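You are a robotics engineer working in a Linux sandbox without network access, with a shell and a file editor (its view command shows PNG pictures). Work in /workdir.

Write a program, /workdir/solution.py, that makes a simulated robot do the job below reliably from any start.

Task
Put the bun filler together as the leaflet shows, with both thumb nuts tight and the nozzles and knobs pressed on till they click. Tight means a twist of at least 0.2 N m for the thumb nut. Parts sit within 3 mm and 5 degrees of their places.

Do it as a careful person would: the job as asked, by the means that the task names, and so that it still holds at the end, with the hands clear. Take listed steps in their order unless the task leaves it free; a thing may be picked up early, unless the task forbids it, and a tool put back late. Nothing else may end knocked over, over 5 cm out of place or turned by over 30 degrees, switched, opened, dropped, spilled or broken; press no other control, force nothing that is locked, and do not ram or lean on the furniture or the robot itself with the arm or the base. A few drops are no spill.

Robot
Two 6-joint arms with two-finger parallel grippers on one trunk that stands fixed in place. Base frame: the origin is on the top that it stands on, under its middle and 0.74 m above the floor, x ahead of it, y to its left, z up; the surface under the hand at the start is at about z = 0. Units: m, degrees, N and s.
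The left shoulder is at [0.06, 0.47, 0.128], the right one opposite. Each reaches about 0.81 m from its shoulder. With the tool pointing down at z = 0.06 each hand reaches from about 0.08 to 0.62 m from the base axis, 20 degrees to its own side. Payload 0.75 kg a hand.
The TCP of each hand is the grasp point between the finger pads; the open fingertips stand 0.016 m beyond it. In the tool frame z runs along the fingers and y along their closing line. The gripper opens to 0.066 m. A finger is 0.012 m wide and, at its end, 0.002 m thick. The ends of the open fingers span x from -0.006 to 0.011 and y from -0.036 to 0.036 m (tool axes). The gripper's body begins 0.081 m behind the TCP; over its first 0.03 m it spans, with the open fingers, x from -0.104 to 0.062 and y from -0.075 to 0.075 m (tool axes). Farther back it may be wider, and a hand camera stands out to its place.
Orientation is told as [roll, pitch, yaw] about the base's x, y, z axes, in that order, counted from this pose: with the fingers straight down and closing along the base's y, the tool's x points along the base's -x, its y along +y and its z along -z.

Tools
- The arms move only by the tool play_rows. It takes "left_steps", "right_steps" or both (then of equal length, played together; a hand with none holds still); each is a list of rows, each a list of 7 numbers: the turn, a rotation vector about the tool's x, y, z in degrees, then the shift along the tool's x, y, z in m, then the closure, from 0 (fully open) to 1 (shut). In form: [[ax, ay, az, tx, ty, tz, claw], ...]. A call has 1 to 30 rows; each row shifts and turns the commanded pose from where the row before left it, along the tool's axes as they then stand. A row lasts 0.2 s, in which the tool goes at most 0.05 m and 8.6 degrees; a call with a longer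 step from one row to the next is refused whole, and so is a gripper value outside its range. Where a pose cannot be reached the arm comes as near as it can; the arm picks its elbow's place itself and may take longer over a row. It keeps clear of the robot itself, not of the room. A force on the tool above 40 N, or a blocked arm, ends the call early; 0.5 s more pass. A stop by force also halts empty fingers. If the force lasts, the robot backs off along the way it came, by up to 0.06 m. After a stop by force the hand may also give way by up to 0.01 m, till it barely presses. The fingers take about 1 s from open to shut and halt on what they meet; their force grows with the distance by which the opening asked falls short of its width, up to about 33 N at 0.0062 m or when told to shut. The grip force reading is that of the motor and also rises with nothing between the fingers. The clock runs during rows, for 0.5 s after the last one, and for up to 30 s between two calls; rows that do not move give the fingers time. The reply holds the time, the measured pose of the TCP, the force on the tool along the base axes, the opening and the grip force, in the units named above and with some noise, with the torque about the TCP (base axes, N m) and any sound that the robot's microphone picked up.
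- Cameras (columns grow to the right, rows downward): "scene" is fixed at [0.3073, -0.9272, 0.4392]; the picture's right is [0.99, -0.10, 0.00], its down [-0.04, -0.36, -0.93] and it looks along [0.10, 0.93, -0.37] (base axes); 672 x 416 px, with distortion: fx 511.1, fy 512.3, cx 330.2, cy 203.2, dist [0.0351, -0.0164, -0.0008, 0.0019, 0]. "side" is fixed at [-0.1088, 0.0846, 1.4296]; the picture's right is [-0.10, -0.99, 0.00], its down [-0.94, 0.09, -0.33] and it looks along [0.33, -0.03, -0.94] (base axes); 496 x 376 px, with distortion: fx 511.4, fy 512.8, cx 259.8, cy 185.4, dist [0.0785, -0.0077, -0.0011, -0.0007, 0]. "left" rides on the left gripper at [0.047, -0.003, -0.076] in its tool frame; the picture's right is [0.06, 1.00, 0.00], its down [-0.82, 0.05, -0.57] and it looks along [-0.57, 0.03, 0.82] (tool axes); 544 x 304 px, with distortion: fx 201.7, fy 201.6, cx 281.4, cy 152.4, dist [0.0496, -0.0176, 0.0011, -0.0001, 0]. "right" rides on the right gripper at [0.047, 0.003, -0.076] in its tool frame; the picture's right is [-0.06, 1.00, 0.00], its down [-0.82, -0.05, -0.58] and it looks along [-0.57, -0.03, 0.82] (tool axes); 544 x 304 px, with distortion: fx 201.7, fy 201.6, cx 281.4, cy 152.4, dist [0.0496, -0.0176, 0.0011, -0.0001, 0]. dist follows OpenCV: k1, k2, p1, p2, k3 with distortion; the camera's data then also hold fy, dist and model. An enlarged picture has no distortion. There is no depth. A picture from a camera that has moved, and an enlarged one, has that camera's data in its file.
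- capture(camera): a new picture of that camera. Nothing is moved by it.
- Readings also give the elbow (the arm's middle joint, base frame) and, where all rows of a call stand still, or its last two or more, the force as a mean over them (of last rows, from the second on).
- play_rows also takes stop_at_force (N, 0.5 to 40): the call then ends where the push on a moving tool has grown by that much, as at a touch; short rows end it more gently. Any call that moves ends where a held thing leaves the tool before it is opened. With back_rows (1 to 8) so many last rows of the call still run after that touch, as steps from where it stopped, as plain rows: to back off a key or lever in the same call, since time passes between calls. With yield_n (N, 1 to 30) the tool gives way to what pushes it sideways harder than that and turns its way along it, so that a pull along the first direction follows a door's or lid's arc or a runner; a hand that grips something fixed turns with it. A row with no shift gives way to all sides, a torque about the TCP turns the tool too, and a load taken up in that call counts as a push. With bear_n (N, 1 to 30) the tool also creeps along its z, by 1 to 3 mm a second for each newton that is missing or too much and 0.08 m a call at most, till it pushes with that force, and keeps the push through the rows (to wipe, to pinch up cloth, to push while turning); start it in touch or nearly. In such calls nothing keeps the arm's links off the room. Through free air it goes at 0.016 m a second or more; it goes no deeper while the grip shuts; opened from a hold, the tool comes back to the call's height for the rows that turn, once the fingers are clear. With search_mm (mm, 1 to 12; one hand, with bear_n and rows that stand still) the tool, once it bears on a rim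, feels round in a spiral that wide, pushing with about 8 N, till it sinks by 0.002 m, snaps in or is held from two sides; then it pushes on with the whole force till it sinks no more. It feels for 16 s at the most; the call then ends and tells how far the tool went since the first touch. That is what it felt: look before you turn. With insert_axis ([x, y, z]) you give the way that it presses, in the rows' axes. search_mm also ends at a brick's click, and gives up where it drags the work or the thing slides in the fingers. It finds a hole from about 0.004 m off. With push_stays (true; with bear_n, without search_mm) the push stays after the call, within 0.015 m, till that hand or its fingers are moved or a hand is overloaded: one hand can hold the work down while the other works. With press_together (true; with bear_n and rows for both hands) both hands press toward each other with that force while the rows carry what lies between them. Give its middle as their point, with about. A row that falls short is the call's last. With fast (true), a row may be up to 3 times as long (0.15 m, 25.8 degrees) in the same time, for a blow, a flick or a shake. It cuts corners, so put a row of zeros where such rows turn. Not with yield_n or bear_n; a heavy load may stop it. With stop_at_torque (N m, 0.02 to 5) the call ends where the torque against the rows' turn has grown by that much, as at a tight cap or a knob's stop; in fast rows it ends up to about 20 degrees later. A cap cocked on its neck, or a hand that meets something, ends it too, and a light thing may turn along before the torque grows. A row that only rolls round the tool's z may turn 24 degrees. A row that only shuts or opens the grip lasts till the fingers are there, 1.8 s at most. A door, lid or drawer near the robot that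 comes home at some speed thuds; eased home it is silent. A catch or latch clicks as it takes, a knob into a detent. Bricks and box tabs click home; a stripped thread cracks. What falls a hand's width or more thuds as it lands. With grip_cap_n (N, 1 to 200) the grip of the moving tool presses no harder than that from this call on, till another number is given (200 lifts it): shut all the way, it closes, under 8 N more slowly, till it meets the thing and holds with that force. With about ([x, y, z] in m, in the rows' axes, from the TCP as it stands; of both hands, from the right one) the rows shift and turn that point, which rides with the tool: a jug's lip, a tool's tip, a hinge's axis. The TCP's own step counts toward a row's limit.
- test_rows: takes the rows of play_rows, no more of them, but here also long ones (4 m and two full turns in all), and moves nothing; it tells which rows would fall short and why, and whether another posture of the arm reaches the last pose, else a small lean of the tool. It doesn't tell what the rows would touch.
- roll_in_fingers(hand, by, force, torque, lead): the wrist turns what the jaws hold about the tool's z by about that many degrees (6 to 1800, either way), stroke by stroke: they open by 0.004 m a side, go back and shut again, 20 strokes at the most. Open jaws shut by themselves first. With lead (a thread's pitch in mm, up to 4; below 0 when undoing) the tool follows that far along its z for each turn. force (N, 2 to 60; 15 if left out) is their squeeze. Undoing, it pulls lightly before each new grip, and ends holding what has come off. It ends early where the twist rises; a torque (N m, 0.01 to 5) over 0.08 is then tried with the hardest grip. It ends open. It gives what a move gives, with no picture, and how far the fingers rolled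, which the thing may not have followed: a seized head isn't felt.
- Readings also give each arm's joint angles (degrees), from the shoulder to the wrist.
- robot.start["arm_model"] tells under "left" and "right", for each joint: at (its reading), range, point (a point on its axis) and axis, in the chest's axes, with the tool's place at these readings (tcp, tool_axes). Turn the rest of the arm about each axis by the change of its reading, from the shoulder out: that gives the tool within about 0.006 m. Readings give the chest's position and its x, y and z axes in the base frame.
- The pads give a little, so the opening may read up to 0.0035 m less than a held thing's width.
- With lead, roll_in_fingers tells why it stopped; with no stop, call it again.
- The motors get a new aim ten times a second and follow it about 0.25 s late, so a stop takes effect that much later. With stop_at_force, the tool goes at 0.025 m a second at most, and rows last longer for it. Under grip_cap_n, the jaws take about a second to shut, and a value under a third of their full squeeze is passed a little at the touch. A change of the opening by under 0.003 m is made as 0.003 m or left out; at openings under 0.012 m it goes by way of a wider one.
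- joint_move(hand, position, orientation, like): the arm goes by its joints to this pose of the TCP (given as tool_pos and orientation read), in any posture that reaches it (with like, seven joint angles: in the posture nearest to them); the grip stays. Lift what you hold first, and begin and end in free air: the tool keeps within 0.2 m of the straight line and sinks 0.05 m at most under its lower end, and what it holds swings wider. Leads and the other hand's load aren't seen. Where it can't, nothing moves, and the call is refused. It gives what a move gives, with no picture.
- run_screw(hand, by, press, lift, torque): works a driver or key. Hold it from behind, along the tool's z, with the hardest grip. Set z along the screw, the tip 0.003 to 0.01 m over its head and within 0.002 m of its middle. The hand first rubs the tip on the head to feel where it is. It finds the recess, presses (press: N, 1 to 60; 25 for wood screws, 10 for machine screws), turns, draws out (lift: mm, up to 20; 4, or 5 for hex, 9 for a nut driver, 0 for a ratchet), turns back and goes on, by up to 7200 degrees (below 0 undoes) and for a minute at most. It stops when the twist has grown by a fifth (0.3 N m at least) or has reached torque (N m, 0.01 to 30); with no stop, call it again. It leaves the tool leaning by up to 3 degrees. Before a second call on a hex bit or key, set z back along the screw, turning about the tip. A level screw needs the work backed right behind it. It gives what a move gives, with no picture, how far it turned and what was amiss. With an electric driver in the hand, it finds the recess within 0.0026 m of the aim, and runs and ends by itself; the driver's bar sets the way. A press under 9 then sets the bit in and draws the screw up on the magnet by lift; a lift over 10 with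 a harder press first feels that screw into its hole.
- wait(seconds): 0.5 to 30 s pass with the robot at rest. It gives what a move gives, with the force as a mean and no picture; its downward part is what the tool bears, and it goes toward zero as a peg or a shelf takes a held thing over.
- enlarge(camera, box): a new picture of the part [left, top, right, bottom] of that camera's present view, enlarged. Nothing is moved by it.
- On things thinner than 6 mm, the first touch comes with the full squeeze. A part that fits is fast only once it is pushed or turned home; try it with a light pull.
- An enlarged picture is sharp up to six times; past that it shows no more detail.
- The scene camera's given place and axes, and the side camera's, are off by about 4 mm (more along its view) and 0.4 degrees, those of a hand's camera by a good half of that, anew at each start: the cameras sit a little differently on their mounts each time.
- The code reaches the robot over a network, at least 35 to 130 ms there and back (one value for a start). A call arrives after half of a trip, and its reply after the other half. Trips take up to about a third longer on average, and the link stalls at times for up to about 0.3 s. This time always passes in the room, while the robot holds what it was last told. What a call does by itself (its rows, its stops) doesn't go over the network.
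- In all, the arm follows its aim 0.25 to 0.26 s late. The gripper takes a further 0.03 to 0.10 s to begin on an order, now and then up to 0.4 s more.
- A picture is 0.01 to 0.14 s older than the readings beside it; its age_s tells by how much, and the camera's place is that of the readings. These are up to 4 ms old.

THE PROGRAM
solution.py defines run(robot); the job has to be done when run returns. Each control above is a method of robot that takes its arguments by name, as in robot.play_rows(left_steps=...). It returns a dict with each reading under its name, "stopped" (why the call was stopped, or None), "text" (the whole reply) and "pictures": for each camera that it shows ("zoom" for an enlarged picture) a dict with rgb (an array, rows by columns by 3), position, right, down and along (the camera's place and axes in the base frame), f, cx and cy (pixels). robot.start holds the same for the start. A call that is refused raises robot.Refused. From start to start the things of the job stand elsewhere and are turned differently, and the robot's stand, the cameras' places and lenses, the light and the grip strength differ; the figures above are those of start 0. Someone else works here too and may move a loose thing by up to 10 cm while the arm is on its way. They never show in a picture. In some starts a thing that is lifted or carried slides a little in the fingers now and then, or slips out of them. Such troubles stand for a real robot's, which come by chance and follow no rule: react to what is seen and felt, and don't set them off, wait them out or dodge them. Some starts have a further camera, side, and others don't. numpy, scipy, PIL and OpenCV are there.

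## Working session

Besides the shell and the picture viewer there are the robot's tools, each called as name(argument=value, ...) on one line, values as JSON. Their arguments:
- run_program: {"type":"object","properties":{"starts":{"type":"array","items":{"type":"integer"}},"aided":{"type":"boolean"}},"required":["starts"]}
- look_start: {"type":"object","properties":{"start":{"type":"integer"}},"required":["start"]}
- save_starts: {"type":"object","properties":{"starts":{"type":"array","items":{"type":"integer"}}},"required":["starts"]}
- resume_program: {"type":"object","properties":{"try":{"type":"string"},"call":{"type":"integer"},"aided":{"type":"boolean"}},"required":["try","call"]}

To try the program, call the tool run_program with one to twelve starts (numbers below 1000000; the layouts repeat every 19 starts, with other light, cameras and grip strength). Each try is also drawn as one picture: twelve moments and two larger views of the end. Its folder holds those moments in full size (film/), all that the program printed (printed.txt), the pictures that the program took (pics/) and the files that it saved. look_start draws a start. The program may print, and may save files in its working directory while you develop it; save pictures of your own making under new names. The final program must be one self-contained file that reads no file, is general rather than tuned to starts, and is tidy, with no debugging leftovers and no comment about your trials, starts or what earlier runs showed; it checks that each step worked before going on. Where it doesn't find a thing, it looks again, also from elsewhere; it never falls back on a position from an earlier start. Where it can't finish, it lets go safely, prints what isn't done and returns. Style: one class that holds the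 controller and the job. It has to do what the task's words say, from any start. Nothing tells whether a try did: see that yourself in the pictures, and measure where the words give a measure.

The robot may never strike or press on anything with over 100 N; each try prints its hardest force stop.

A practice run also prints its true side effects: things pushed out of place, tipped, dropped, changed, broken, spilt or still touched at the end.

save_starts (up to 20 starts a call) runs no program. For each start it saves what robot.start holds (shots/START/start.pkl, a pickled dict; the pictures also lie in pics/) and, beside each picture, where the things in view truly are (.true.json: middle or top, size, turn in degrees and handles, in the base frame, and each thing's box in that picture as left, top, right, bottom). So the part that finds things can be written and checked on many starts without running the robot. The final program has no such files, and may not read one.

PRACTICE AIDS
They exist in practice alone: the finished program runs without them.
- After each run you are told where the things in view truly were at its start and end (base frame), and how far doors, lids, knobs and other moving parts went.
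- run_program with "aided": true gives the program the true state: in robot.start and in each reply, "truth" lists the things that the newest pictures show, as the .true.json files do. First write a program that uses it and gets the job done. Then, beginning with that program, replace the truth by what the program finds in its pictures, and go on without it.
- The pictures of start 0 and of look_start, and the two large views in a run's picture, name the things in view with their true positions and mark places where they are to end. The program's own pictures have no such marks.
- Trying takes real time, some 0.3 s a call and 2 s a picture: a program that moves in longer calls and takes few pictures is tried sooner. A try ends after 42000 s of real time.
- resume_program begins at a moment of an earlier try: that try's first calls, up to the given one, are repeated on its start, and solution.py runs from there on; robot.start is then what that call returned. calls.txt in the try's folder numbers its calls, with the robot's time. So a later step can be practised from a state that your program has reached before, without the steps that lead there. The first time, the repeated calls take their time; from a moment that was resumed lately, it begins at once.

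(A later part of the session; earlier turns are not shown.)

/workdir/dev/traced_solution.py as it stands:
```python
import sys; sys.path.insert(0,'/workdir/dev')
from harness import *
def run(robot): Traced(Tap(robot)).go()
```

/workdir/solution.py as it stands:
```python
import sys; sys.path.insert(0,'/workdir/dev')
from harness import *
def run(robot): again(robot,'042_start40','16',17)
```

```bash
cd /workdir; ./lg 044 40 | grep -E "PLAN|PRESS|PLACED|PRINT|STEP|SINK|DONE|FAILED|STOP|SPOT" | cut -c1-230; cat /tmp/t45a.txt /tmp/t45b.txt
```

```text
[1066 1440s] STEP 17 nozzle
[1066 1440s] PLAN nozzle [155. -292. 17.] right 5/5 cost 22.4 to [339. -50. 18.] 0s
[1077 1453s] PRINT Setback: the nozzle is not between the fingers
[1080 1457s] STEP 17 nozzle
[1084 1462s] SPOT right [85. -376. 297.] 3s 1 looks ['nozzle']
[1084 1462s] PLAN nozzle [158. -290. 17.] right -5/-5 cost 24.5 to [171. 50. 18.] 1s
[1098 1488s] PLAN nozzle [172. 50. 16.] left -40/50 cost 20.2 to seat 0s
[1118 1525s] SINK True [-0.5 -0.8 4.1] F [4.8, -4.5, 7.1]
[1123 1530s] PRESS 28 True 6:0.8,-0.6,3.8/11 9:0.8,-0.3,3.0/13 12:0.6,-0.2,2.4/15 14:0.3,0.2,-0.8/18 0:0.1,0.3,-0.2/6
[1129 1536s] PLACED nozzle [0.3 0.1 0.2 -0. -0.5 0.] clicked True truth nozzle [0. -9. -0.] tilt 2
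[1129 1536s] STEP 18 lid
[1129 1536s] PLAN lid [553. 280. -1.] left 5/5 cost 4.2 to [205. -50. 0.] 0s
[1144 1562s] PLAN lid [203. -51. 0.] right 0/0 cost 2.2 to seat 0s
[1160 1586s] SINK True [-0.2 -0.5 1.] F [11.2, 7.4, 5.3]
[1166 1593s] PRESS 16 False 6:0.6,-0.4,1.1/18 8:0.6,-0.4,1.2/11 11:0.6,-0.5,1.2/14 14:0.6,-0.5,1.2/22 16:0.6,-0.5,1.2/19 0:0.5,-0.4,1.0/10
[1172 1599s] PLACED lid [0.2 0.1 0.2 0. 0.1 -0.] clicked False truth hopper lid [-3. -7. -1.] tilt 0
[1172 1599s] DONE 19
0 None 1s 0:5 1:6 2:4 3:4 4:5 5:4* 6:3 7:6 9:4 10:6 11:5 12:7/sl8 13:6* 16:20* 18:2
1 None 8s 0:4 1:11/sl16 2:4 3:4 4:3 5:5 6:6 7:4 9:4 10:6 11:4 12:7 13:6 16:18* 18:2
2 None 0s 0:4 1:6 2:5 3:8 4:3 5:4 6:7* 7:3 9:4 10:6 11:5 12:7 13:7* 16:23* 18:4*
3 None 0s 0:4 1:4 2:4 3:6* 4:4* 5:4* 6:5* 7:4 9:3 10:5 11:4 12:3 13:5* 16:20* 18:3
4 None 0s 0:4 1:6* 2:6* 3:6* 4:2 5:2 6:3 7:5* 9:2 10:5* 11:3 12:6* 13:2 16:19* 18:3
5 None 0s 0:4 1:4 2:5 3:6* 4:6 5:4* 6:5* 7:3 9:3 10:2 11:4 12:3 13:4* 16:19* 18:3
6 None 1s 0:5 1:7 2:4 3:7 4:3 5:7 6:6 7:5* 9:5 10:5 11:5 12:5 13:6 16:18* 18:2
7 None 0s 0:4 1:6* 2:5 3:6* 4:2 5:4* 6:5* 7:4 9:3 10:2 11:4 12:3 13:4* 16:19* 18:2
8 None 1s 0:6* 1:10* 2:4 3:4 4:4* 5:4* 6:5* 7:3 9:3 10:3 11:3 12:3 13:4* 16:18* 18:4
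8 0.15 1s 0:6* 1:10*/sl-8 2:4 3:4 4:4* 5:4* 6:5* 7:3 9:3 10:3 11:3 12:3 13:4* 16:18* 18:4
9 None 0s 0:4 1:5 2:4 3:4 4:2 5:4 6:4 7:5* 9:4 10:5 11:5 12:6 13:5 16:19* 18:2
10 None 0s 0:6 1:4 2:4 3:4 4:4 5:5* 6:7* 7:5 9:6 10:4 11:6 12:5 13:7* 16:26*/sl15 18:3
11 None 1s 0:4 1:4 2:4 3:5 4:3 5:5 6:5 7:4 9:4 10:3 11:4 12:3 13:6 16:21* 18:2
12 None 1s 0:8 1:6* 2:4 3:4 4:6 5:5* 6:7* 7:11 9:6 10:4 11:7 12:5 13:6 16:18* 18:3
13 None 2s 0:4 1:7 2:4 3:12*/sl-8 4:4* 5:4* 6:5* 7:4 9:3 10:2 11:4 12:3 13:5* 16:18* 18:3
13 0.15 2s 0:4 1:7 2:4 3:11*/sl-8 4:4* 5:4* 6:5* 7:4 9:3 10:2 11:4 12:3 13:5* 16:18* 18:3
14 None 2s 0:5 1:6 2:4 3:6 4:4 5:6 6:6* 7:6* 9:5 10:3 11:6 12:4 13:6* 16:18* 18:2
15 None 0s 0:4 1:4 2:4 3:4 4:4 5:4* 6:5* 7:4 9:3 10:2 11:4 12:3 13:5* 16:18* 18:3
16 None ROOM push bar r c9 sl0 ->[155. -25.] 1s 0:4 1:4 2:4 3:4 4:2 5:4* 6:8* 7:4 9:3 10:2 11:4 12:3 13:3 16:19* 18:3
16 0.15 ROOM push bar r c9 sl0 ->[155. -25.] 1s 0:4 1:4 2:4 3:4 4:2 5:4* 6:8* 7:4 9:3 10:2 11:4 12:3 13:3 16:19* 18:3
17 None 1s 0:6* 1:6* 2:4 3:6* 4:4* 5:11*/sl16 6:5* 7:4 9:3 10:2 11:4 12:3 13:5 16:18* 18:3
17 0.15 1s 0:6* 1:6* 2:4 3:6* 4:4* 5:11*/sl16 6:5* 7:4 9:3 10:2 11:4 12:3 13:5 16:18* 18:3
18 None 2s 0:4 1:7/sl8 2:4 3:6* 4:2 5:4* 6:5* 7:4 9:3 10:3 11:4 12:3 13:5* 16:19* 18:4
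```

```bash
cd /workdir; cp dev/traced_solution.py solution.py
```

```text
(no output)
```

run_program(starts=[31,38,29], aided=true)

```text
start 31: the program ran to its end; ended at 1901 s after 1445 calls; force stops 0; side effects: none; picture: runs/045_start31/film.png
truly, at the start (base frame, m): filler base middle [0.437, 0.015, 0.076], turned -90.0 degrees; inlet valve middle [0.277, 0.172, 0.011], turned -1.0 degrees; outlet valve middle [0.257, -0.146, 0.011], turned 178.0 degrees; pump barrel middle [0.407, 0.257, 0.035], turned 13.0 degrees; piston middle [0.574, -0.354, 0.044], turned 24.0 degrees; rod guide middle [0.079, -0.09, 0.008], turned -19.0 degrees; inlet valve middle [0.199, 0.201, 0.011], turned 51.0 degrees; outlet valve middle [0.26, 0.046, 0.011], turned -124.0 degrees; pump barrel middle [0.397, 0.4, 0.035], turned -60.0 degrees; piston middle [0.248, -0.374, 0.044], turned 115.0 degrees; rod guide middle [0.487, -0.249, 0.008], turned 170.0 degrees; clamp plate middle [0.172, 0.305, 0.005], turned 179.0 degrees; push bar middle [0.13, 0.004, 0.007], turned -16.0 degrees; hopper lid middle [0.513, 0.318, 0.018], turned 89.0 degrees; thumb nut middle [0.409, -0.455, 0.011], turned 42.0 degrees; nozzle middle [0.499, -0.342, 0.018], turned -91.0 degrees
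truly, at the end (base frame, m): filler base middle [0.437, 0.016, 0.076], turned -90.0 degrees; inlet valve middle [0.454, -0.072, 0.047], turned -32.0 degrees; outlet valve middle [0.398, -0.018, 0.047], turned 178.0 degrees; pump barrel middle [0.453, -0.018, 0.071], turned 1.0 degrees; piston middle [0.453, -0.018, 0.108], turned 59.0 degrees; rod guide middle [0.453, -0.072, 0.108], turned -52.0 degrees; inlet valve middle [0.454, -0.017, 0.048], turned 65.0 degrees; outlet valve middle [0.398, -0.072, 0.047], turned -155.0 degrees; pump barrel middle [0.453, -0.071, 0.071], turned -127.0 degrees; piston middle [0.453, -0.071, 0.108], turned 124.0 degrees; rod guide middle [0.453, -0.018, 0.108], turned -120.0 degrees; clamp plate middle [0.454, -0.045, 0.048], turned 90.0 degrees; push bar middle [0.453, -0.045, 0.135], turned -90.0 degrees; hopper lid middle [0.442, 0.128, 0.161], turned 59.0 degrees; thumb nut middle [0.454, -0.13, 0.063], turned 77.0 degrees; nozzle middle [0.396, -0.018, 0.071], turned -163.0 degrees
Setback: the inlet valve is not where it was
Setback: the thumb nut is not home
Setback: the thumb nut is not home

start 38: the program ran to its end; ended at 2044 s after 1589 calls; force stops 0; side effects: none; picture: runs/045_start38/film.png
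truly, at the start (base frame, m): filler base middle [0.404, 0.005, 0.076], turned -90.0 degrees; inlet valve middle [0.282, 0.111, 0.011], turned -2.0 degrees; outlet valve middle [0.475, -0.188, 0.011], turned 172.0 degrees; pump barrel middle [0.193, 0.233, 0.035], turned -137.0 degrees; piston middle [0.638, -0.284, 0.044], turned 81.0 degrees; rod guide middle [0.469, -0.263, 0.008], turned 119.0 degrees; inlet valve middle [0.323, -0.285, 0.011], turned 68.0 degrees; outlet valve middle [0.444, -0.332, 0.011], turned -169.0 degrees; pump barrel middle [0.245, 0.395, 0.035], turned -36.0 degrees; piston middle [0.156, -0.262, 0.044], turned -156.0 degrees; rod guide middle [0.513, -0.074, 0.008], turned -97.0 degrees; clamp plate middle [0.17, 0.075, 0.005], turned 67.0 degrees; push bar middle [0.381, 0.266, 0.007], turned -153.0 degrees; hopper lid middle [0.585, 0.338, 0.018], turned 109.0 degrees; thumb nut middle [0.34, -0.228, 0.011], turned 26.0 degrees; nozzle middle [0.169, -0.168, 0.018], turned 114.0 degrees
truly, at the end (base frame, m): filler base middle [0.404, 0.005, 0.076], turned -90.0 degrees; inlet valve middle [0.422, -0.082, 0.047], turned -30.0 degrees; outlet valve middle [0.366, -0.083, 0.047], turned 143.0 degrees; pump barrel middle [0.422, -0.029, 0.071], turned -143.0 degrees; piston middle [0.421, -0.082, 0.108], turned 57.0 degrees; rod guide middle [0.421, -0.029, 0.108], turned 150.0 degrees; inlet valve middle [0.421, -0.029, 0.047], turned 83.0 degrees; outlet valve middle [0.366, -0.028, 0.047], turned -126.0 degrees; pump barrel middle [0.421, -0.082, 0.071], turned -91.0 degrees; piston middle [0.421, -0.029, 0.108], turned -160.0 degrees; rod guide middle [0.42, -0.082, 0.108], turned -95.0 degrees; clamp plate middle [0.422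, -0.055, 0.048], turned 90.0 degrees; push bar middle [0.421, -0.056, 0.135], turned 90.0 degrees; hopper lid middle [0.408, 0.116, 0.161], turned 79.0 degrees; thumb nut middle [0.421, 0.03, 0.063], turned 66.0 degrees; nozzle middle [0.365, -0.083, 0.07], turned -133.0 degrees
Setback: the thumb nut is not home
Setback: the thumb nut is not home
Setback: the thumb nut is not home
Setback: the thumb nut is not home
Setback: the piston is not home

start 29: the program ran to its end; ended at 1915 s after 1383 calls; force stops 0; side effects: none; picture: runs/045_start29/film.png
truly, at the start (base frame, m): filler base middle [0.411, 0.035, 0.076], turned -91.0 degrees; inlet valve middle [0.398, 0.427, 0.011], turned -73.0 degrees; outlet valve middle [0.241, -0.051, 0.011], turned -150.0 degrees; pump barrel middle [0.354, 0.274, 0.035], turned -34.0 degrees; piston middle [0.254, -0.163, 0.044], turned -89.0 degrees; rod guide middle [0.364, -0.235, 0.008], turned -61.0 degrees; inlet valve middle [0.276, -0.219, 0.011], turned 147.0 degrees; outlet valve middle [0.221, 0.214, 0.011], turned 153.0 degrees; pump barrel middle [0.501, 0.299, 0.035], turned -175.0 degrees; piston middle [0.207, -0.242, 0.044], turned 44.0 degrees; rod guide middle [0.29, 0.044, 0.008], turned -83.0 degrees; clamp plate middle [0.245, 0.368, 0.005], turned 71.0 degrees; push bar middle [0.442, 0.318, 0.007], turned -91.0 degrees; hopper lid middle [0.633, 0.384, 0.018], turned 144.0 degrees; thumb nut middle [0.282, 0.188, 0.011], turned 45.0 degrees; nozzle middle [0.591, -0.211, 0.018], turned 21.0 degrees
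truly, at the end (base frame, m): filler base middle [0.414, 0.035, 0.076], turned -90.0 degrees; inlet valve middle [0.431, 0.002, 0.047], turned -118.0 degrees; outlet valve middle [0.375, -0.052, 0.047], turned -120.0 degrees; pump barrel middle [0.431, 0.002, 0.071], turned -50.0 degrees; piston middle [0.431, 0.001, 0.108], turned -102.0 degrees; rod guide middle [0.43, -0.053, 0.108], turned -45.0 degrees; inlet valve middle [0.431, -0.052, 0.047], turned 147.0 degrees; outlet valve middle [0.375, 0.001, 0.047], turned 153.0 degrees; pump barrel middle [0.431, -0.053, 0.071], turned 83.0 degrees; piston middle [0.43, -0.053, 0.108], turned 33.0 degrees; rod guide middle [0.431, 0.001, 0.108], turned -63.0 degrees; clamp plate middle [0.43, -0.026, 0.048], turned 90.0 degrees; push bar middle [0.43, -0.026, 0.135], turned -90.0 degrees; hopper lid middle [0.418, 0.147, 0.161], turned 114.0 degrees; thumb nut middle [0.431, -0.111, 0.063], turned -18.0 degrees; nozzle middle [0.373, -0.053, 0.071], turned 66.0 degrees
Setback: the right hand does not get to its place
Setback: the right hand does not get to its place
Setback: the right hand cannot turn freely
Setback: the push bar has shifted too far in the fingers
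```

```bash
cd /workdir; for s in 31 38 29; do echo "=== $s"; ./sm 045 $s | sed 's/\.\]/]/g; s/\. / /g' | cut -c1-900; done
```

```text
=== 31
[69 108s] base [437.29 14.43 0 -0 -0 -90.67] leaflet [560.33 -84.48 0 0 0 0.02]
 217s] MISSING []
217s 0 inlet: <left 20/20 7.5> press(16,False) =[-0.3 0.1 0.9 0.2 0.8 0]  [0 2 1] tilt 3
261s 1 inlet: <0s> !!Setback: the inlet valve is not where it was
270s 1 inlet: 275s] MISSING [] <right 10/10 4.3> press(16,False) =[-0.1 -0.1 -0.2 0.1 -0.2 -0]  [0 2 0] tilt 2
335s 2 outlet: press(16,False) =[0 0.2 -0.3 0.1 0 -0]  [0 2 0] tilt 2
367s 3 outlet: <right 5/5 3.9> press(16,False) =[0.3 0.1 0.5 0 -0.4 -0]  [1 2 0] tilt 2
401s 4 barrel: <left 25/25 5.6> press(6,False) =[0.5 0.2 -1.2 0.5 -0.2 -0]  [-0 2 -0] tilt 0
435s 5 barrel: <0s> <right 10/10 2.7> press(6,False) =[-0.5 -0.3 -0.3 -0 0.5 0]  [0 2 -0] tilt 0
495s 6 clamp: <0s> <right 20/20 4.7> press(6,False) =[-0 -0.8 -0.3 0.3 0.8 0.2]  [-1 1 1] tilt 0
558s 7 thumb: <right 30/30 10.1> stuck14.2] =[0.3 0 8.4 -0.4 -1.5 -0]   strokesleft40tilt3,-6/e44 screwed(True,4) =[-0.2 -0.2 8.4 -0.8 -0.7 0]   strokesleft40tilt3,-6/e44 screwed(True,4) =[-0.3 -0.2 8 -0.7 -0.6 -0]   strokesleft40tilt3,-6/e44 screwed(True,4) =[-0.2 -0.2 7.6 -0.6 -0.7 -0]   !!Setback: the thumb nut is not home
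731s 7 thumb: =[-0.2 -0.2 8.1 -0.5 -0.6 -0]   strokesleft40tilt3,-6/e44 screwed(True,4) =[-0.6 1 8.1 -0.9 0 0]   strokesleft40tilt3,-6/e44 screwed(True,4) =[-0.5 0.8 7.7 -0.5 0 0]   strokesleft40tilt3,-6/e44 screwed(True,4) =[-0.5 1.1 7.2 -0.5 0.1 -0]   !!Setback: the thumb nut is not home
840s 7 thumb: =[-0.9 1 5.2 -0.2 -0.3 -0]   strokesleft48tilt-0,-6/e38 screwed(True,22) =[-0.5 0.9 5.4 -0.8 -0 0]   strokesleft48tilt-0,-6/e38 screwed(True,39) =[-0.4 0.7 1.2 -0.4 0.3 0]  
1125s 8 thumb: <right 5/5 2.1> =[0.3 0.1 8.5 0.3 -1.2 -0]  [2 2 8] tilt 0 strokesright120tilt0,-0/e65 screwed(True,22) =[-0.4 -0.3 -0.6 -1.1 -0.3 -0]  [2 2 0] tilt 0
1296s 9 piston: <right 25/25 5.7> press(16,False) =[-0.4 0.9 -1.7 0.5 1.7 -0]  [-2 -0 1] tilt 4
1383s 10 piston: <right 15/15 3.8> press(16,False) =[-0.6 0.1 -0.8 0.4 0.8 0]  [0 1 0] tilt 1
1470s 11 rod: <right 25/25 7.0> stuck5.1] stuck5.3] stuck3.6] stuck2.7] stuck3.9] press(16,False) =[-0 -0.2 -0.8 -0.2 0 -0]  [0 2 0] tilt 0
1570s 12 rod: <right 15/15 4.5> press(16,False) =[-0.1 -0 -0.3 0.1 0.2 0]  [-0 1 0] tilt 1
1610s 13 push: <right 25/25 5.6> press(6,False) =[-0.1 -0.3 -0.7 1.4 0.2 -0.4]  [-0 0 1] tilt 1
1650s 14 knob: <right 25/25 7.9> *snap* press(28,True) =[-0.3 -0.4 2.1 0.1 -0.4 -0]  
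1680s 15 knob: <right 15/15 5.5> *snap* press(28,True) =[0 0.2 0.3 0.1 0.6 0]  
1712s 16 nozzle: <0s> *snap* press(28,True) =[-1 2 -0.6 3.1 2.1 0]  [-1 1 1] tilt 4
1783s 17 nozzle: <right 5/5 2.1> *snap* press(28,True) =[0.2 0.4 -0 0.7 0.1 -0]  [1 1 -23] tilt 2
1852s 18 lid: <left 10/10 2.6> press(16,False) =[-0.4 0.6 -1.5 -0.6 -0.2 -0]  [-1 4 -0] tilt 0
[1441 1894s] DONE 19
=== 38
[68 110s] base [408.82 6.93 0 0 0 -89.59] leaflet [569.7 -45.28 0 0 0 4.1]
 231s] MISSING []
231s 0 inlet: <right 10/10 4.6> press(16,False) =[0.1 0.2 0.1 0.4 0.4 0]  [-6 -2 0] tilt 1
274s 1 inlet: <0s> <right 5/5 3.9> press(16,False) =[-0.2 -0 1 0.4 0.1 -0]  [-5 -1 0] tilt 1
338s 2 outlet: press(16,False) =[-0.2 0 0.7 0.6 0.8 -0]  [-5 -0 0] tilt 0
375s 3 outlet: <right 0/0 3.7> press(16,False) =[-0 -0 0.2 -0 0 0]  [-5 -1 0] tilt 1
412s 4 barrel: <left 25/25 4.9> press(6,False) =[-0.4 0.4 -0.9 0.5 -0.1 -0]  [-6 -1 -0] tilt 0
445s 5 barrel: <0s> <right 10/10 2.3> press(6,False) =[-0 -0.5 0.1 -0.2 0.4 -0]  [-6 -1 -0] tilt 0
502s 6 clamp: <right 15/15 3.5> press(6,False) =[-0 -0.1 0.7 -0.4 -0.1 0.3]  [-5 -1 1] tilt 0
540s 7 thumb: <right 25/25 6.1> =[0.1 -0.1 7.6 -0.7 -0.7 -0]  [-5 -2 8] tilt 0 strokesleft40tilt3,-6/e51 screwed(True,4) =[0.2 -0.1 7.7 -0.7 -0.4 0]  [-5 -1 7] tilt 0 strokesleft40tilt3,-6/e51 screwed(True,4) =[0.1 -0.1 7.3 -0.8 -0.5 -0]  [-5 -1 7] tilt 0 strokesleft40tilt3,-6/e51 screwed(True,4) =[0.2 -0 6.9 -0.5 -0.5 -0]  [-5 -1 6] tilt 0 !!Setback: the thumb nut is not home
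697s 7 thumb: =[0.2 -0.1 7 -0.7 -0.4 0]  [-4 -1 6] tilt 0 strokesleft40tilt3,-6/e52 screwed(True,4) =[0.1 -0.2 6.7 -0.9 -0.2 -0]  [-4 -1 6] tilt 0 strokesleft40tilt3,-6/e52 screwed(True,4) =[0.2 -0.1 6.3 -0.8 -0.4 -0]  [-4 -1 6] tilt 0 strokesleft40tilt3,-6/e52 screwed(True,4) =[0.2 -0.1 5.9 -0.8 -0.4 -0]  [-4 -1 5] tilt 0 !!Setback: the thumb nut is not home
829s 7 thumb: =[0.1 -0.2 5.9 -1 -0.3 -0]  [-4 -1 5] tilt 0 strokesleft40tilt3,-6/e52 screwed(True,4) =[0.1 0.1 5.5 0.5 0.2 -0]  [-4 -1 5] tilt 0 strokesleft40tilt3,-6/e52 screwed(True,4) =[0.2 0.1 5.2 0.4 0.3 -0]  [-4 -2 4] tilt 0 strokesleft40tilt3,-6/e52 screwed(True,4) =[0.1 0.1 4.7 0.5 0.4 -0]  [-4 -2 4] tilt 0 !!Setback: the thumb nut is not home
925s 7 thumb: =[-0.2 0.2 3.6 0.2 0.4 -0]  [-4 -1 4] tilt 0 strokesleft24tilt6,-6/e56 screwed(True,13) =[-0.2 0.3 3.6 0.4 0.6 -0]  [-4 -1 3] tilt 0 strokesleft24tilt6,-6/e56 screwed(True,7) =[-0 0.2 4 0.6 0.6 -0]  [-4 -1 3] tilt 0 strokesleft24tilt6,-6/e56 screwed(True,16) =[-0.2 0.1 3.1 0.2 0.5 0]  [-4 -1 2] tilt 0 !!Setback: the thumb nut is not home
1110s 7 thumb: =[-0.2 0.1 1.8 0.2 0.4 0]  [-4 -1 2] tilt 0 strokesright48tilt18,1/e41 screwed(True,16) =[-0.1 -0.2 0.3 -0.9 -0.5 -0]  [-5 -1 0] tilt 0
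1211s 8 thumb: <right 0/0 2.1> =[0.4 0.6 8.7 -0.8 0 0]   strokesright120tilt0,-0/e74 screwed(True,21) =[0.6 0.6 1.5 -0.3 0.4 0]  
1371s 9 piston: <right 25/25 6.2> press(16,False) =[0.8 0.4 2.4 -0.1 -0.4 0]  [-5 -3 0] tilt 0 press(24,False) =[0.7 0.4 2.3 -0.1 -0.4 0]  [-5 -3 0] tilt 0 press(28,False) =[0.9 0.3 2.6 -0.2 -0.6 0]  [-5 -3 0] tilt 0 press(31,False) =[0.6 0.3 2.3 0.2 -0.6 0]  [-5 -3 0] tilt 0 !!Setback: the piston is not home
1512s 9 piston: <left 30/30 7.4> press(16,False) =[0.1 0.2 0.4 0.6 -0.1 -0]  [-5 -1 0] tilt 1
1575s 10 piston: <right 25/25 6.2> press(16,False) =[-0.7 -0.1 -0 0.4 0.6 0]  [-6 -2 0] tilt 2
1648s 11 rod: <right 20/20 8.5> press(16,False) =[-0.1 0.6 -0.7 -0.8 0.3 0]  [-5 -2 0] tilt 0
1687s 12 rod: <right 15/15 6.3> press(16,False) =[-0.3 -0.6 0 -0.3 0.3 0]  [-6 -2 0] tilt 1
1725s 13 push: <0s> <right 20/20 3.8> press(6,False) =[0.1 0.6 -0.2 -0 0.4 0.2]  [-4 -3 1] tilt 0
1792s 14 knob: <right 20/20 6.3> *snap* press(28,True) =[0.1 0.3 0.6 0.6 0.6 -0]  
1825s 15 knob: <right 10/10 4.6> *snap* press(28,True) =[-0.5 -0.5 1.7 0.1 0.2 -0]  [-5 25 -15] tilt 0
1860s 16 nozzle: <0s> *snap* press(28,True) =[-0.5 0.3 -0.1 0.2 0.9 -0]  [-4 -1 -23] tilt 0
1931s 17 nozzle: <right 5/5 2.1> *snap* press(28,True) =[0.3 0.4 -0.3 0.7 0.1 -0]  [-6 -2 -0] tilt 1
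1997s 18 lid: <left 5/5 2.4> press(16,False) =[-0.3 0.2 -0.2 -0.4 -0.3 -0]  [-5 -1 -0] tilt 0
[1585 2037s] DONE 19
=== 29
[69 115s] base [417.89 35.41 0 -0 -0 -91.24] leaflet [534.38 29.86 0 0 0 -0.22]
 209s] MISSING []
209s 0 inlet: <left 15/15 5.6> press(16,False) =[0 0.1 -0.2 0.6 0 0]  [-8 1 0] tilt 0
246s 1 inlet: <right 10/10 4.3> press(16,False) =[0.2 0.2 0.2 -0.7 -0.1 0]  [-7 1 0] tilt 2
289s 2 outlet: <left 10/10 4.3> press(16,False) =[-0.2 0.2 1 0.4 0.1 0]  [-6 0 0] tilt 2
330s 3 outlet: <right 0/0 3.8> press(16,False) =[-0.2 -0.1 0.6 0.3 0.9 0]  [-8 1 0] tilt 0
371s 4 barrel: <left 20/20 4.0> press(6,False) =[0.2 0.2 -1.2 0.6 0 -0]  [-8 1 0] tilt 0
405s 5 barrel: <0s> <right 10/10 2.7> press(6,False) =[-0.7 -0.3 -0.9 0.3 0.6 0]  [-8 1 0] tilt 0
466s 6 clamp: <0s> <right 20/20 4.7> press(6,False) =[-0.1 -0.1 -1.3 0.4 0.2 0.3]  [-8 0 1] tilt 0
533s 7 thumb: <left 0/0 5.1> =[0.3 -0 8.8 -0.8 -0.6 0]   strokesleft48tilt-0,-6/e55 screwed(True,64) =[0.2 -0 2.7 -0.6 -0.5 0]   strokesleft48tilt-0,-6/e55 screwed(True,17) =[0.2 -0 1.3 -0.5 -0.4 0]  
955s 8 thumb: <0s> <right 5/5 2.1> stuck15.9] stuck16.4] =[0.5 0.3 9.5 -0.2 -0.4 0]  [-6 1 8] tilt 0 strokesright120tilt-0,-0/e66 !!Setback: the right hand does not get to its place
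1172s 8 thumb: =[0 0.8 0.8 -0.4 -1.6 0]  [-3 1 0] tilt 0 strokesright120tilt0,-0/e65 !!Setback: the right hand does not get to its place
1200s 8 thumb: =[0.3 0.6 2.6 -1.1 0.4 0]  [-2 2 0] tilt 0 strokesright120tilt8,1/e64 ~ STOP[the held thing left the tool; the comman] !!Setback: the right hand cannot turn freely
1227s 8 thumb: =[-0.2 -0.2 1.1 -1 0.8 0]  [-6 -1 0] tilt 0 strokesright120tilt8,1/e64 screwed(True,2) =[-0.2 -0.2 1.1 -1.1 0.7 0]  [-6 -0 0] tilt 0
1259s 9 piston: <right 25/25 6.0> stuck26.5] press(16,False) =[-0.3 0.3 -0.5 0.6 0.4 -0]  [-7 1 1] tilt 2
1356s 10 piston: <right 15/15 4.1> press(16,False) =[-0.5 0.1 0.6 0.1 0.8 -0]  [-7 1 0] tilt 0
1441s 11 rod: <right 25/25 7.4> press(16,False) =[0.1 0 -0.2 0.6 -0.3 -0]  [-7 1 0] tilt 0
1488s 12 rod: <right 20/20 4.8> press(16,False) =[0.2 0.2 -0.4 0 0.2 0]  [-6 0 0] tilt 0
1528s 13 push: <0s> <right 25/25 5.4> stuck17.7] stuck17.3] !!Setback: the push bar has shifted too far in the fingers
1614s 13 push: <right 25/25 5.7> press(6,False) =[0.1 0.7 -0.3 0.5 0.2 0.1]  [-6 -0 1] tilt 0
1645s 14 knob: <right 25/25 8.3> *snap* press(28,True) =[-0.4 -0.4 1.8 0 -0.3 0]  
1676s 15 knob: <right 15/15 5.8> *snap* press(28,True) =[0.1 0.3 0.4 -0 0.6 -0]  
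1707s 16 nozzle: <0s> <left 15/15 3.0> *snap* press(28,True) =[0.2 1 0.2 1.1 -1.4 0]  [-6 0 -23] tilt 2
1773s 17 nozzle: <1s> <0s> <right 5/5 2.1> *snap* press(28,True) =[0.2 1.9 -0.4 3.1 0.5 -0]  [-8 0 1] tilt 3
1870s 18 lid: <left 10/10 3.1> press(16,False) =[0.6 -0.6 -1.1 -0.3 -0.1 0]  [-8 1 -0] tilt 0
[1379 1909s] DONE 19
```

```bash
cd /workdir; ./lg 045 31 | sed -n '/STEP 7/,/STEP 8/p' | grep -E "turn|STROKES|SCREWED|PLACED|settle" | cut -c1-130 | awk 'NR<24 || NR>58' | head -90
```

```text
[375 566s] settle True 1 [-0.9 0.2 0.5]
[377 567s] settle True 1 [0.1 0.1 1.1]
[385 578s] settle True 2 [0.9 -0.5 -0.5]
[393 589s] settle True 2 [0.9 0.1 -0.8]
[400 597s] PLACED thumb nut [0.3 0. 8.4 -0.4 -1.5 -0.] clicked False 
[400 597s] STROKES left40 tilt3,-6/e44 1s
[407 612s] settle True 3 [-0.5 1. -1.7]
[409 613s] settle True 1 [-0.4 -0.2 -1.]
[414 618s] turn 1 [1.6 2. -3.] twist 1.24 windup 4.74
[416 620s] settle True 1 [0. 0.7 -1.4]
[422 627s] settle True 1 [0.8 0.7 1.5]
[430 634s] turn 4 [1.8 3.7 -4.] twist 1.15 windup 4.78
[432 637s] SCREWED True 4
[436 642s] PLACED thumb nut [-0.2 -0.2 8.4 -0.8 -0.7 0.] clicked False 
[436 642s] STROKES left40 tilt3,-6/e44 1s
[441 651s] settle True 2 [-0.6 0.8 -2.9]
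[444 654s] settle True 2 [-0. 0.3 -1.2]
[449 659s] turn 1 [1.7 2.6 -1.6] twist 1.05 windup 4.23
[451 661s] settle True 1 [1. -1.1 1.9]
[458 668s] settle True 2 [-0.1 -0.6 -1.2]
[466 676s] turn 4 [2. 3.6 -3.2] twist 0.97 windup 3.85
[468 678s] SCREWED True 4
[472 683s] PLACED thumb nut [-0.3 -0.2 8. -0.7 -0.6 -0.] clicked False 
[613 834s] turn 4 [1.7 3.9 -0.6] twist 0.91 windup 3.98
[615 836s] SCREWED True 4
[617 836s] PLACED thumb nut [-0.5 1.1 7.2 -0.5 0.1 -0.] clicked False 
[622 840s] PLACED thumb nut [-0.9 1. 5.2 -0.2 -0.3 -0.] clicked False 
[622 840s] STROKES left48 tilt-0,-6/e38 1s
[626 846s] settle True 1 [-0.1 -1.6 0.3]
[631 851s] settle True 4 [0.5 0. 0.1]
[635 855s] turn 1 [1.8 2.2 1.4] twist 1.04 windup 3.82
[649 869s] settle True 1 [0.7 -0.3 -1.2]
[659 880s] settle True 2 [0.3 0.7 -0.6]
[662 883s] turn 7 [1.7 2.2 0.4] twist 0.00 windup 0.18
[676 897s] settle True 1 [0.2 -0.8 -1.5]
[687 908s] turn 13 [1.3 1.4 3.8] twist 0.05 windup 0.50
[690 911s] settle True 2 [0.7 -0.3 -0.4]
[696 917s] settle True 2 [-0.3 0.7 -1.2]
[715 936s] turn 19 [2.3 3.8 -1.5] twist 0.19 windup 0.66
[727 948s] turn 22 [2.5 4.3 -1.6] twist 0.31 windup 0.80
[729 950s] SCREWED True 22
[731 950s] PLACED thumb nut [-0.5 0.9 5.4 -0.8 -0. 0.] clicked False 
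[731 950s] STROKES left48 tilt-0,-6/e38 1s
[737 958s] settle True 3 [-0.8 0.1 -2.]
[741 962s] settle True 3 [0.3 -0.5 1.1]
[745 966s] turn 1 [1.2 2. 1.8] twist 0.80 windup 3.55
[765 986s] settle True 3 [-0.9 1. -2.2]
[772 995s] turn 7 [2.1 3.2 -2.6] twist 0.04 windup 0.32
[779 1002s] settle True 2 [0.2 -1.1 1.2]
[784 1006s] settle True 1 [1.3 0.7 -0.1]
[799 1021s] turn 13 [1.6 2.2 -0.5] twist 0.07 windup 0.31
[823 1045s] turn 19 [1.3 1.5 1.2] twist 0.06 windup 0.44
[827 1049s] turn 20 [1.3 1.9 1.3] twist 0.12 windup 0.36
[847 1068s] turn 25 [1.4 2.2 0.6] twist 0.03 windup 0.41
[871 1091s] turn 31 [1.7 2.4 -1.6] twist 0.07 windup 0.39
[895 1114s] turn 37 [1.5 2.4 0.4] twist 0.04 windup 0.69
[899 1118s] turn 38 [1.5 2.8 -2.8] twist 0.22 windup 1.24
[903 1122s] turn 39 [1. 4.1 -1.9] twist 0.35 windup 1.93
[905 1125s] SCREWED True 39
[907 1125s] PLACED thumb nut [-0.4 0.7 1.2 -0.4 0.3 0.] clicked False 
```

```bash
cd /workdir; ./lg 045 38 | sed -n '/STEP 7/,/STEP 8/p' | grep -E "turn|STROKES|SCREWED|PLACED" | cut -c1-130 | awk 'NR<14 || NR>56' | head -70; echo; ./lg 045 29 | sed -n '/STEP 7/,/STEP 9/p' | grep -E "turn|STROKES|SCREWED|PLACED|PRINT|STOP" | cut -c1-130
```

```text
[371 566s] PLACED thumb nut [0.1 -0.1 7.6 -0.7 -0.7 -0.] clicked False truth thumb nut [-5. -2. 8.] tilt 0
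[371 566s] STROKES left40 tilt3,-6/e51 1s
[383 586s] turn 1 [0.2 0.6 -3.3] twist 0.88 windup 3.86
[396 599s] turn 3 [-0.2 0.7 -0.6] twist 0.10 windup 0.53
[401 605s] turn 4 [0.3 0.8 0.1] twist 0.68 windup 2.11
[403 607s] SCREWED True 4
[407 611s] PLACED thumb nut [0.2 -0.1 7.7 -0.7 -0.4 0.] clicked False truth thumb nut [-5. -1. 7.] tilt 0
[407 611s] STROKES left40 tilt3,-6/e51 1s
[418 626s] turn 1 [0.8 0.3 -3.3] twist 0.61 windup 2.40
[436 644s] turn 4 [0.9 2.7 -0.1] twist 1.11 windup 4.30
[438 646s] SCREWED True 4
[442 651s] PLACED thumb nut [0.1 -0.1 7.3 -0.8 -0.5 -0.] clicked False truth thumb nut [-5. -1. 7.] tilt 0
[442 651s] STROKES left40 tilt3,-6/e51 1s
[762 989s] turn 13 [1.3 2.2 -3.] twist 0.55 windup 2.13
[764 992s] SCREWED True 13
[766 992s] PLACED thumb nut [-0.2 0.3 3.6 0.4 0.6 -0.] clicked False truth thumb nut [-4. -1. 3.] tilt 0
[766 992s] STROKES left24 tilt6,-6/e56 1s
[776 1003s] turn 1 [1.1 1.3 -3.4] twist 0.05 windup 0.71
[787 1013s] turn 3 [0.8 1. 1.4] twist 0.10 windup 0.03
[791 1017s] turn 4 [1. 2.3 -0.5] twist 0.39 windup 1.46
[799 1025s] turn 6 [0.6 1.9 -2.2] twist 0.13 windup 0.82
[803 1029s] turn 7 [1.1 1.7 -2.2] twist 0.39 windup 1.09
[805 1031s] SCREWED True 7
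[807 1031s] PLACED thumb nut [-0. 0.2 4. 0.6 0.6 -0.] clicked False truth thumb nut [-4. -1. 3.] tilt 0
[807 1031s] STROKES left24 tilt6,-6/e56 1s
[817 1042s] turn 1 [1.2 0.9 -2.8] twist 0.06 windup 0.47
[826 1051s] turn 3 [0.8 1.1 0.8] twist 0.11 windup 0.69
[835 1060s] turn 5 [0.8 1. -1.1] twist 0.14 windup 0.84
[839 1063s] turn 6 [0.6 1.5 -1.5] twist 0.13 windup 0.40
[843 1067s] turn 7 [1.2 2.3 -3.4] twist 0.53 windup 2.47
[869 1092s] turn 13 [1.1 1.3 -2.1] twist 0.10 windup 0.53
[877 1099s] turn 15 [0.7 1.2 -3.7] twist 0.11 windup 0.29
[882 1104s] turn 16 [1. 2.2 -1.] twist 0.65 windup 2.50
[884 1106s] SCREWED True 16
[886 1106s] PLACED thumb nut [-0.2 0.1 3.1 0.2 0.5 0.] clicked False truth thumb nut [-4. -1. 2.] tilt 0
[891 1110s] PLACED thumb nut [-0.2 0.1 1.8 0.2 0.4 0.] clicked False truth thumb nut [-4. -1. 2.] tilt 0
[891 1110s] STROKES right48 tilt18,1/e41 1s
[906 1135s] turn 1 [0.6 -0.4 1.3] twist 0.16 windup 0.94
[910 1139s] turn 2 [0.4 -1.2 1.] twist 0.17 windup 1.20
[914 1143s] turn 3 [1. -1.7 3.] twist 0.13 windup 0.52
[918 1147s] turn 4 [0.3 -1.5 4.4] twist 0.11 windup 1.00
[923 1153s] turn 5 [0.5 -1. -1.3] twist 0.17 windup 0.98
[932 1162s] turn 7 [-0. -1.7 2.3] twist 0.16 windup 1.01
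[936 1166s] turn 8 [0.7 -1.5 3.3] twist 0.14 windup 1.03
[947 1177s] turn 10 [0.5 -0.5 -0.9] twist 0.14 windup 0.97
[951 1181s] turn 11 [0.6 -0.5 1.3] twist 0.18 windup 0.94
[959 1190s] turn 13 [0.5 -0.9 4.9] twist 0.09 windup 0.97
[964 1195s] turn 14 [0.6 -1.3 -0.1] twist 0.39 windup 1.92
[968 1199s] turn 15 [1.1 -2.3 -2.4] twist 0.14 windup 1.12
[972 1203s] turn 16 [0.3 -2.2 -3.9] twist 0.47 windup 2.15
[974 1206s] SCREWED True 16
[978 1211s] PLACED thumb nut [-0.1 -0.2 0.3 -0.9 -0.5 -0.] clicked False truth thumb nut [-5. -1. 0.] tilt 0

[368 572s] PLACED thumb nut [0.3 -0. 8.8 -0.8 -0.6 0.] clicked False 
[368 572s] STROKES left48 tilt-0,-6/e55 1s
[379 586s] turn 1 [1.8 1.3 -2.3] twist 0.91 windup 3.64
[406 613s] turn 7 [1. 0.4 3.7] twist 0.07 windup 0.52
[431 640s] turn 13 [1.5 1.6 -2.5] twist 0.04 windup 0.31
[455 666s] turn 19 [1.6 1.2 -3.9] twist 0.03 windup 0.30
[482 693s] turn 25 [1.5 1.3 0.9] twist 0.08 windup 0.26
[506 718s] turn 31 [1.5 1.1 -1.4] twist 0.08 windup 0.47
[526 738s] turn 36 [1.2 1.6 -2.5] twist 0.12 windup 0.20
[530 742s] turn 37 [1.7 1.4 -2.5] twist 0.07 windup 0.40
[554 768s] turn 43 [1.4 1.5 -3.8] twist 0.01 windup 0.64
[579 792s] turn 49 [1.3 1.3 3.6] twist 0.02 windup 0.29
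[604 818s] turn 55 [0.8 -1. -0.7] twist 0.08 windup 0.66
[629 843s] turn 61 [1.5 1.9 -0.4] twist 0.08 windup 0.31
[641 855s] turn 64 [2.1 3.3 1.6] twist 0.40 windup -0.10
[643 858s] SCREWED True 64
[647 862s] PLACED thumb nut [0.2 -0. 2.7 -0.6 -0.5 0.] clicked False 
[647 862s] STROKES left48 tilt-0,-6/e55 1s
[658 877s] turn 1 [1.4 0.9 0.3] twist 0.87 windup 3.67
[675 894s] turn 5 [1.1 1.2 0.4] twist 0.13 windup 0.63
[684 903s] turn 7 [0.8 0.4 2.5] twist -0.01 windup 0.73
[709 929s] turn 13 [1.8 2.1 -3.6] twist 0.12 windup 0.36
[728 948s] turn 17 [0.8 -1. 2.2] twist 0.45 windup 2.24
[730 950s] SCREWED True 17
[734 955s] PLACED thumb nut [0.2 -0. 1.3 -0.5 -0.4 0.] clicked False 
[784 1027s] PLACED thumb nut [0.5 0.3 9.5 -0.2 -0.4 0.] clicked False truth thumb nut [-6. 1. 8.] tilt 0
[784 1027s] STROKES right120 tilt-0,-0/e66 0s
[795 1042s] turn 1 [2.1 -0.2 -2.4] twist 0.04 windup 0.41
[821 1080s] turn 7 [1.9 0.1 -1.8] twist 0.01 windup 0.28
[845 1116s] turn 13 [2.9 -0.3 -3.5] twist 0.04 windup 0.05
[870 1151s] turn 19 [1.2 0.4 -0.2] twist 0.08 windup 0.44
[874 1157s] turn 20 [0.7 0.2 1.] twist 0.12 windup 0.56
[878 1163s] turn 21 [-8.4 -0.5 2.3] twist 0.21 windup 0.29
[881 1167s] PRINT Setback: the right hand does not get to its place
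[888 1175s] PLACED thumb nut [0. 0.8 0.8 -0.4 -1.6 0.] clicked False truth thumb nut [-3. 1. 0.] tilt 0
[888 1175s] STROKES right120 tilt0,-0/e65 0s
[900 1192s] turn 1 [-4.1 4.2 2.1] twist 0.59 windup 0.32
[903 1197s] PRINT Setback: the right hand does not get to its place
[910 1204s] PLACED thumb nut [0.3 0.6 2.6 -1.1 0.4 0.] clicked False truth thumb nut [-2. 2. 0.] tilt 0
[910 1204s] STROKES right120 tilt8,1/e64 1s
[923 1223s] STOP stopped in row 6 (right hand): the held thing left the tool; the commanded pose is now the measured one
[923 1223s] PRINT Setback: the right hand cannot turn freely
[930 1232s] PLACED thumb nut [-0.2 -0.2 1.1 -1. 0.8 0.] clicked False truth thumb nut [-6. -1. 0.] tilt 0
[930 1232s] STROKES right120 tilt8,1/e64 1s
[940 1247s] turn 1 [1.2 -0.8 -3.2] twist 0.43 windup 0.17
[944 1251s] turn 2 [-0.2 1.3 -3.1] twist 0.35 windup 1.61
[946 1254s] SCREWED True 2
[950 1259s] PLACED thumb nut [-0.2 -0.2 1.1 -1.1 0.7 0.] clicked False truth thumb nut [-6. -0. 0.] tilt 0
```

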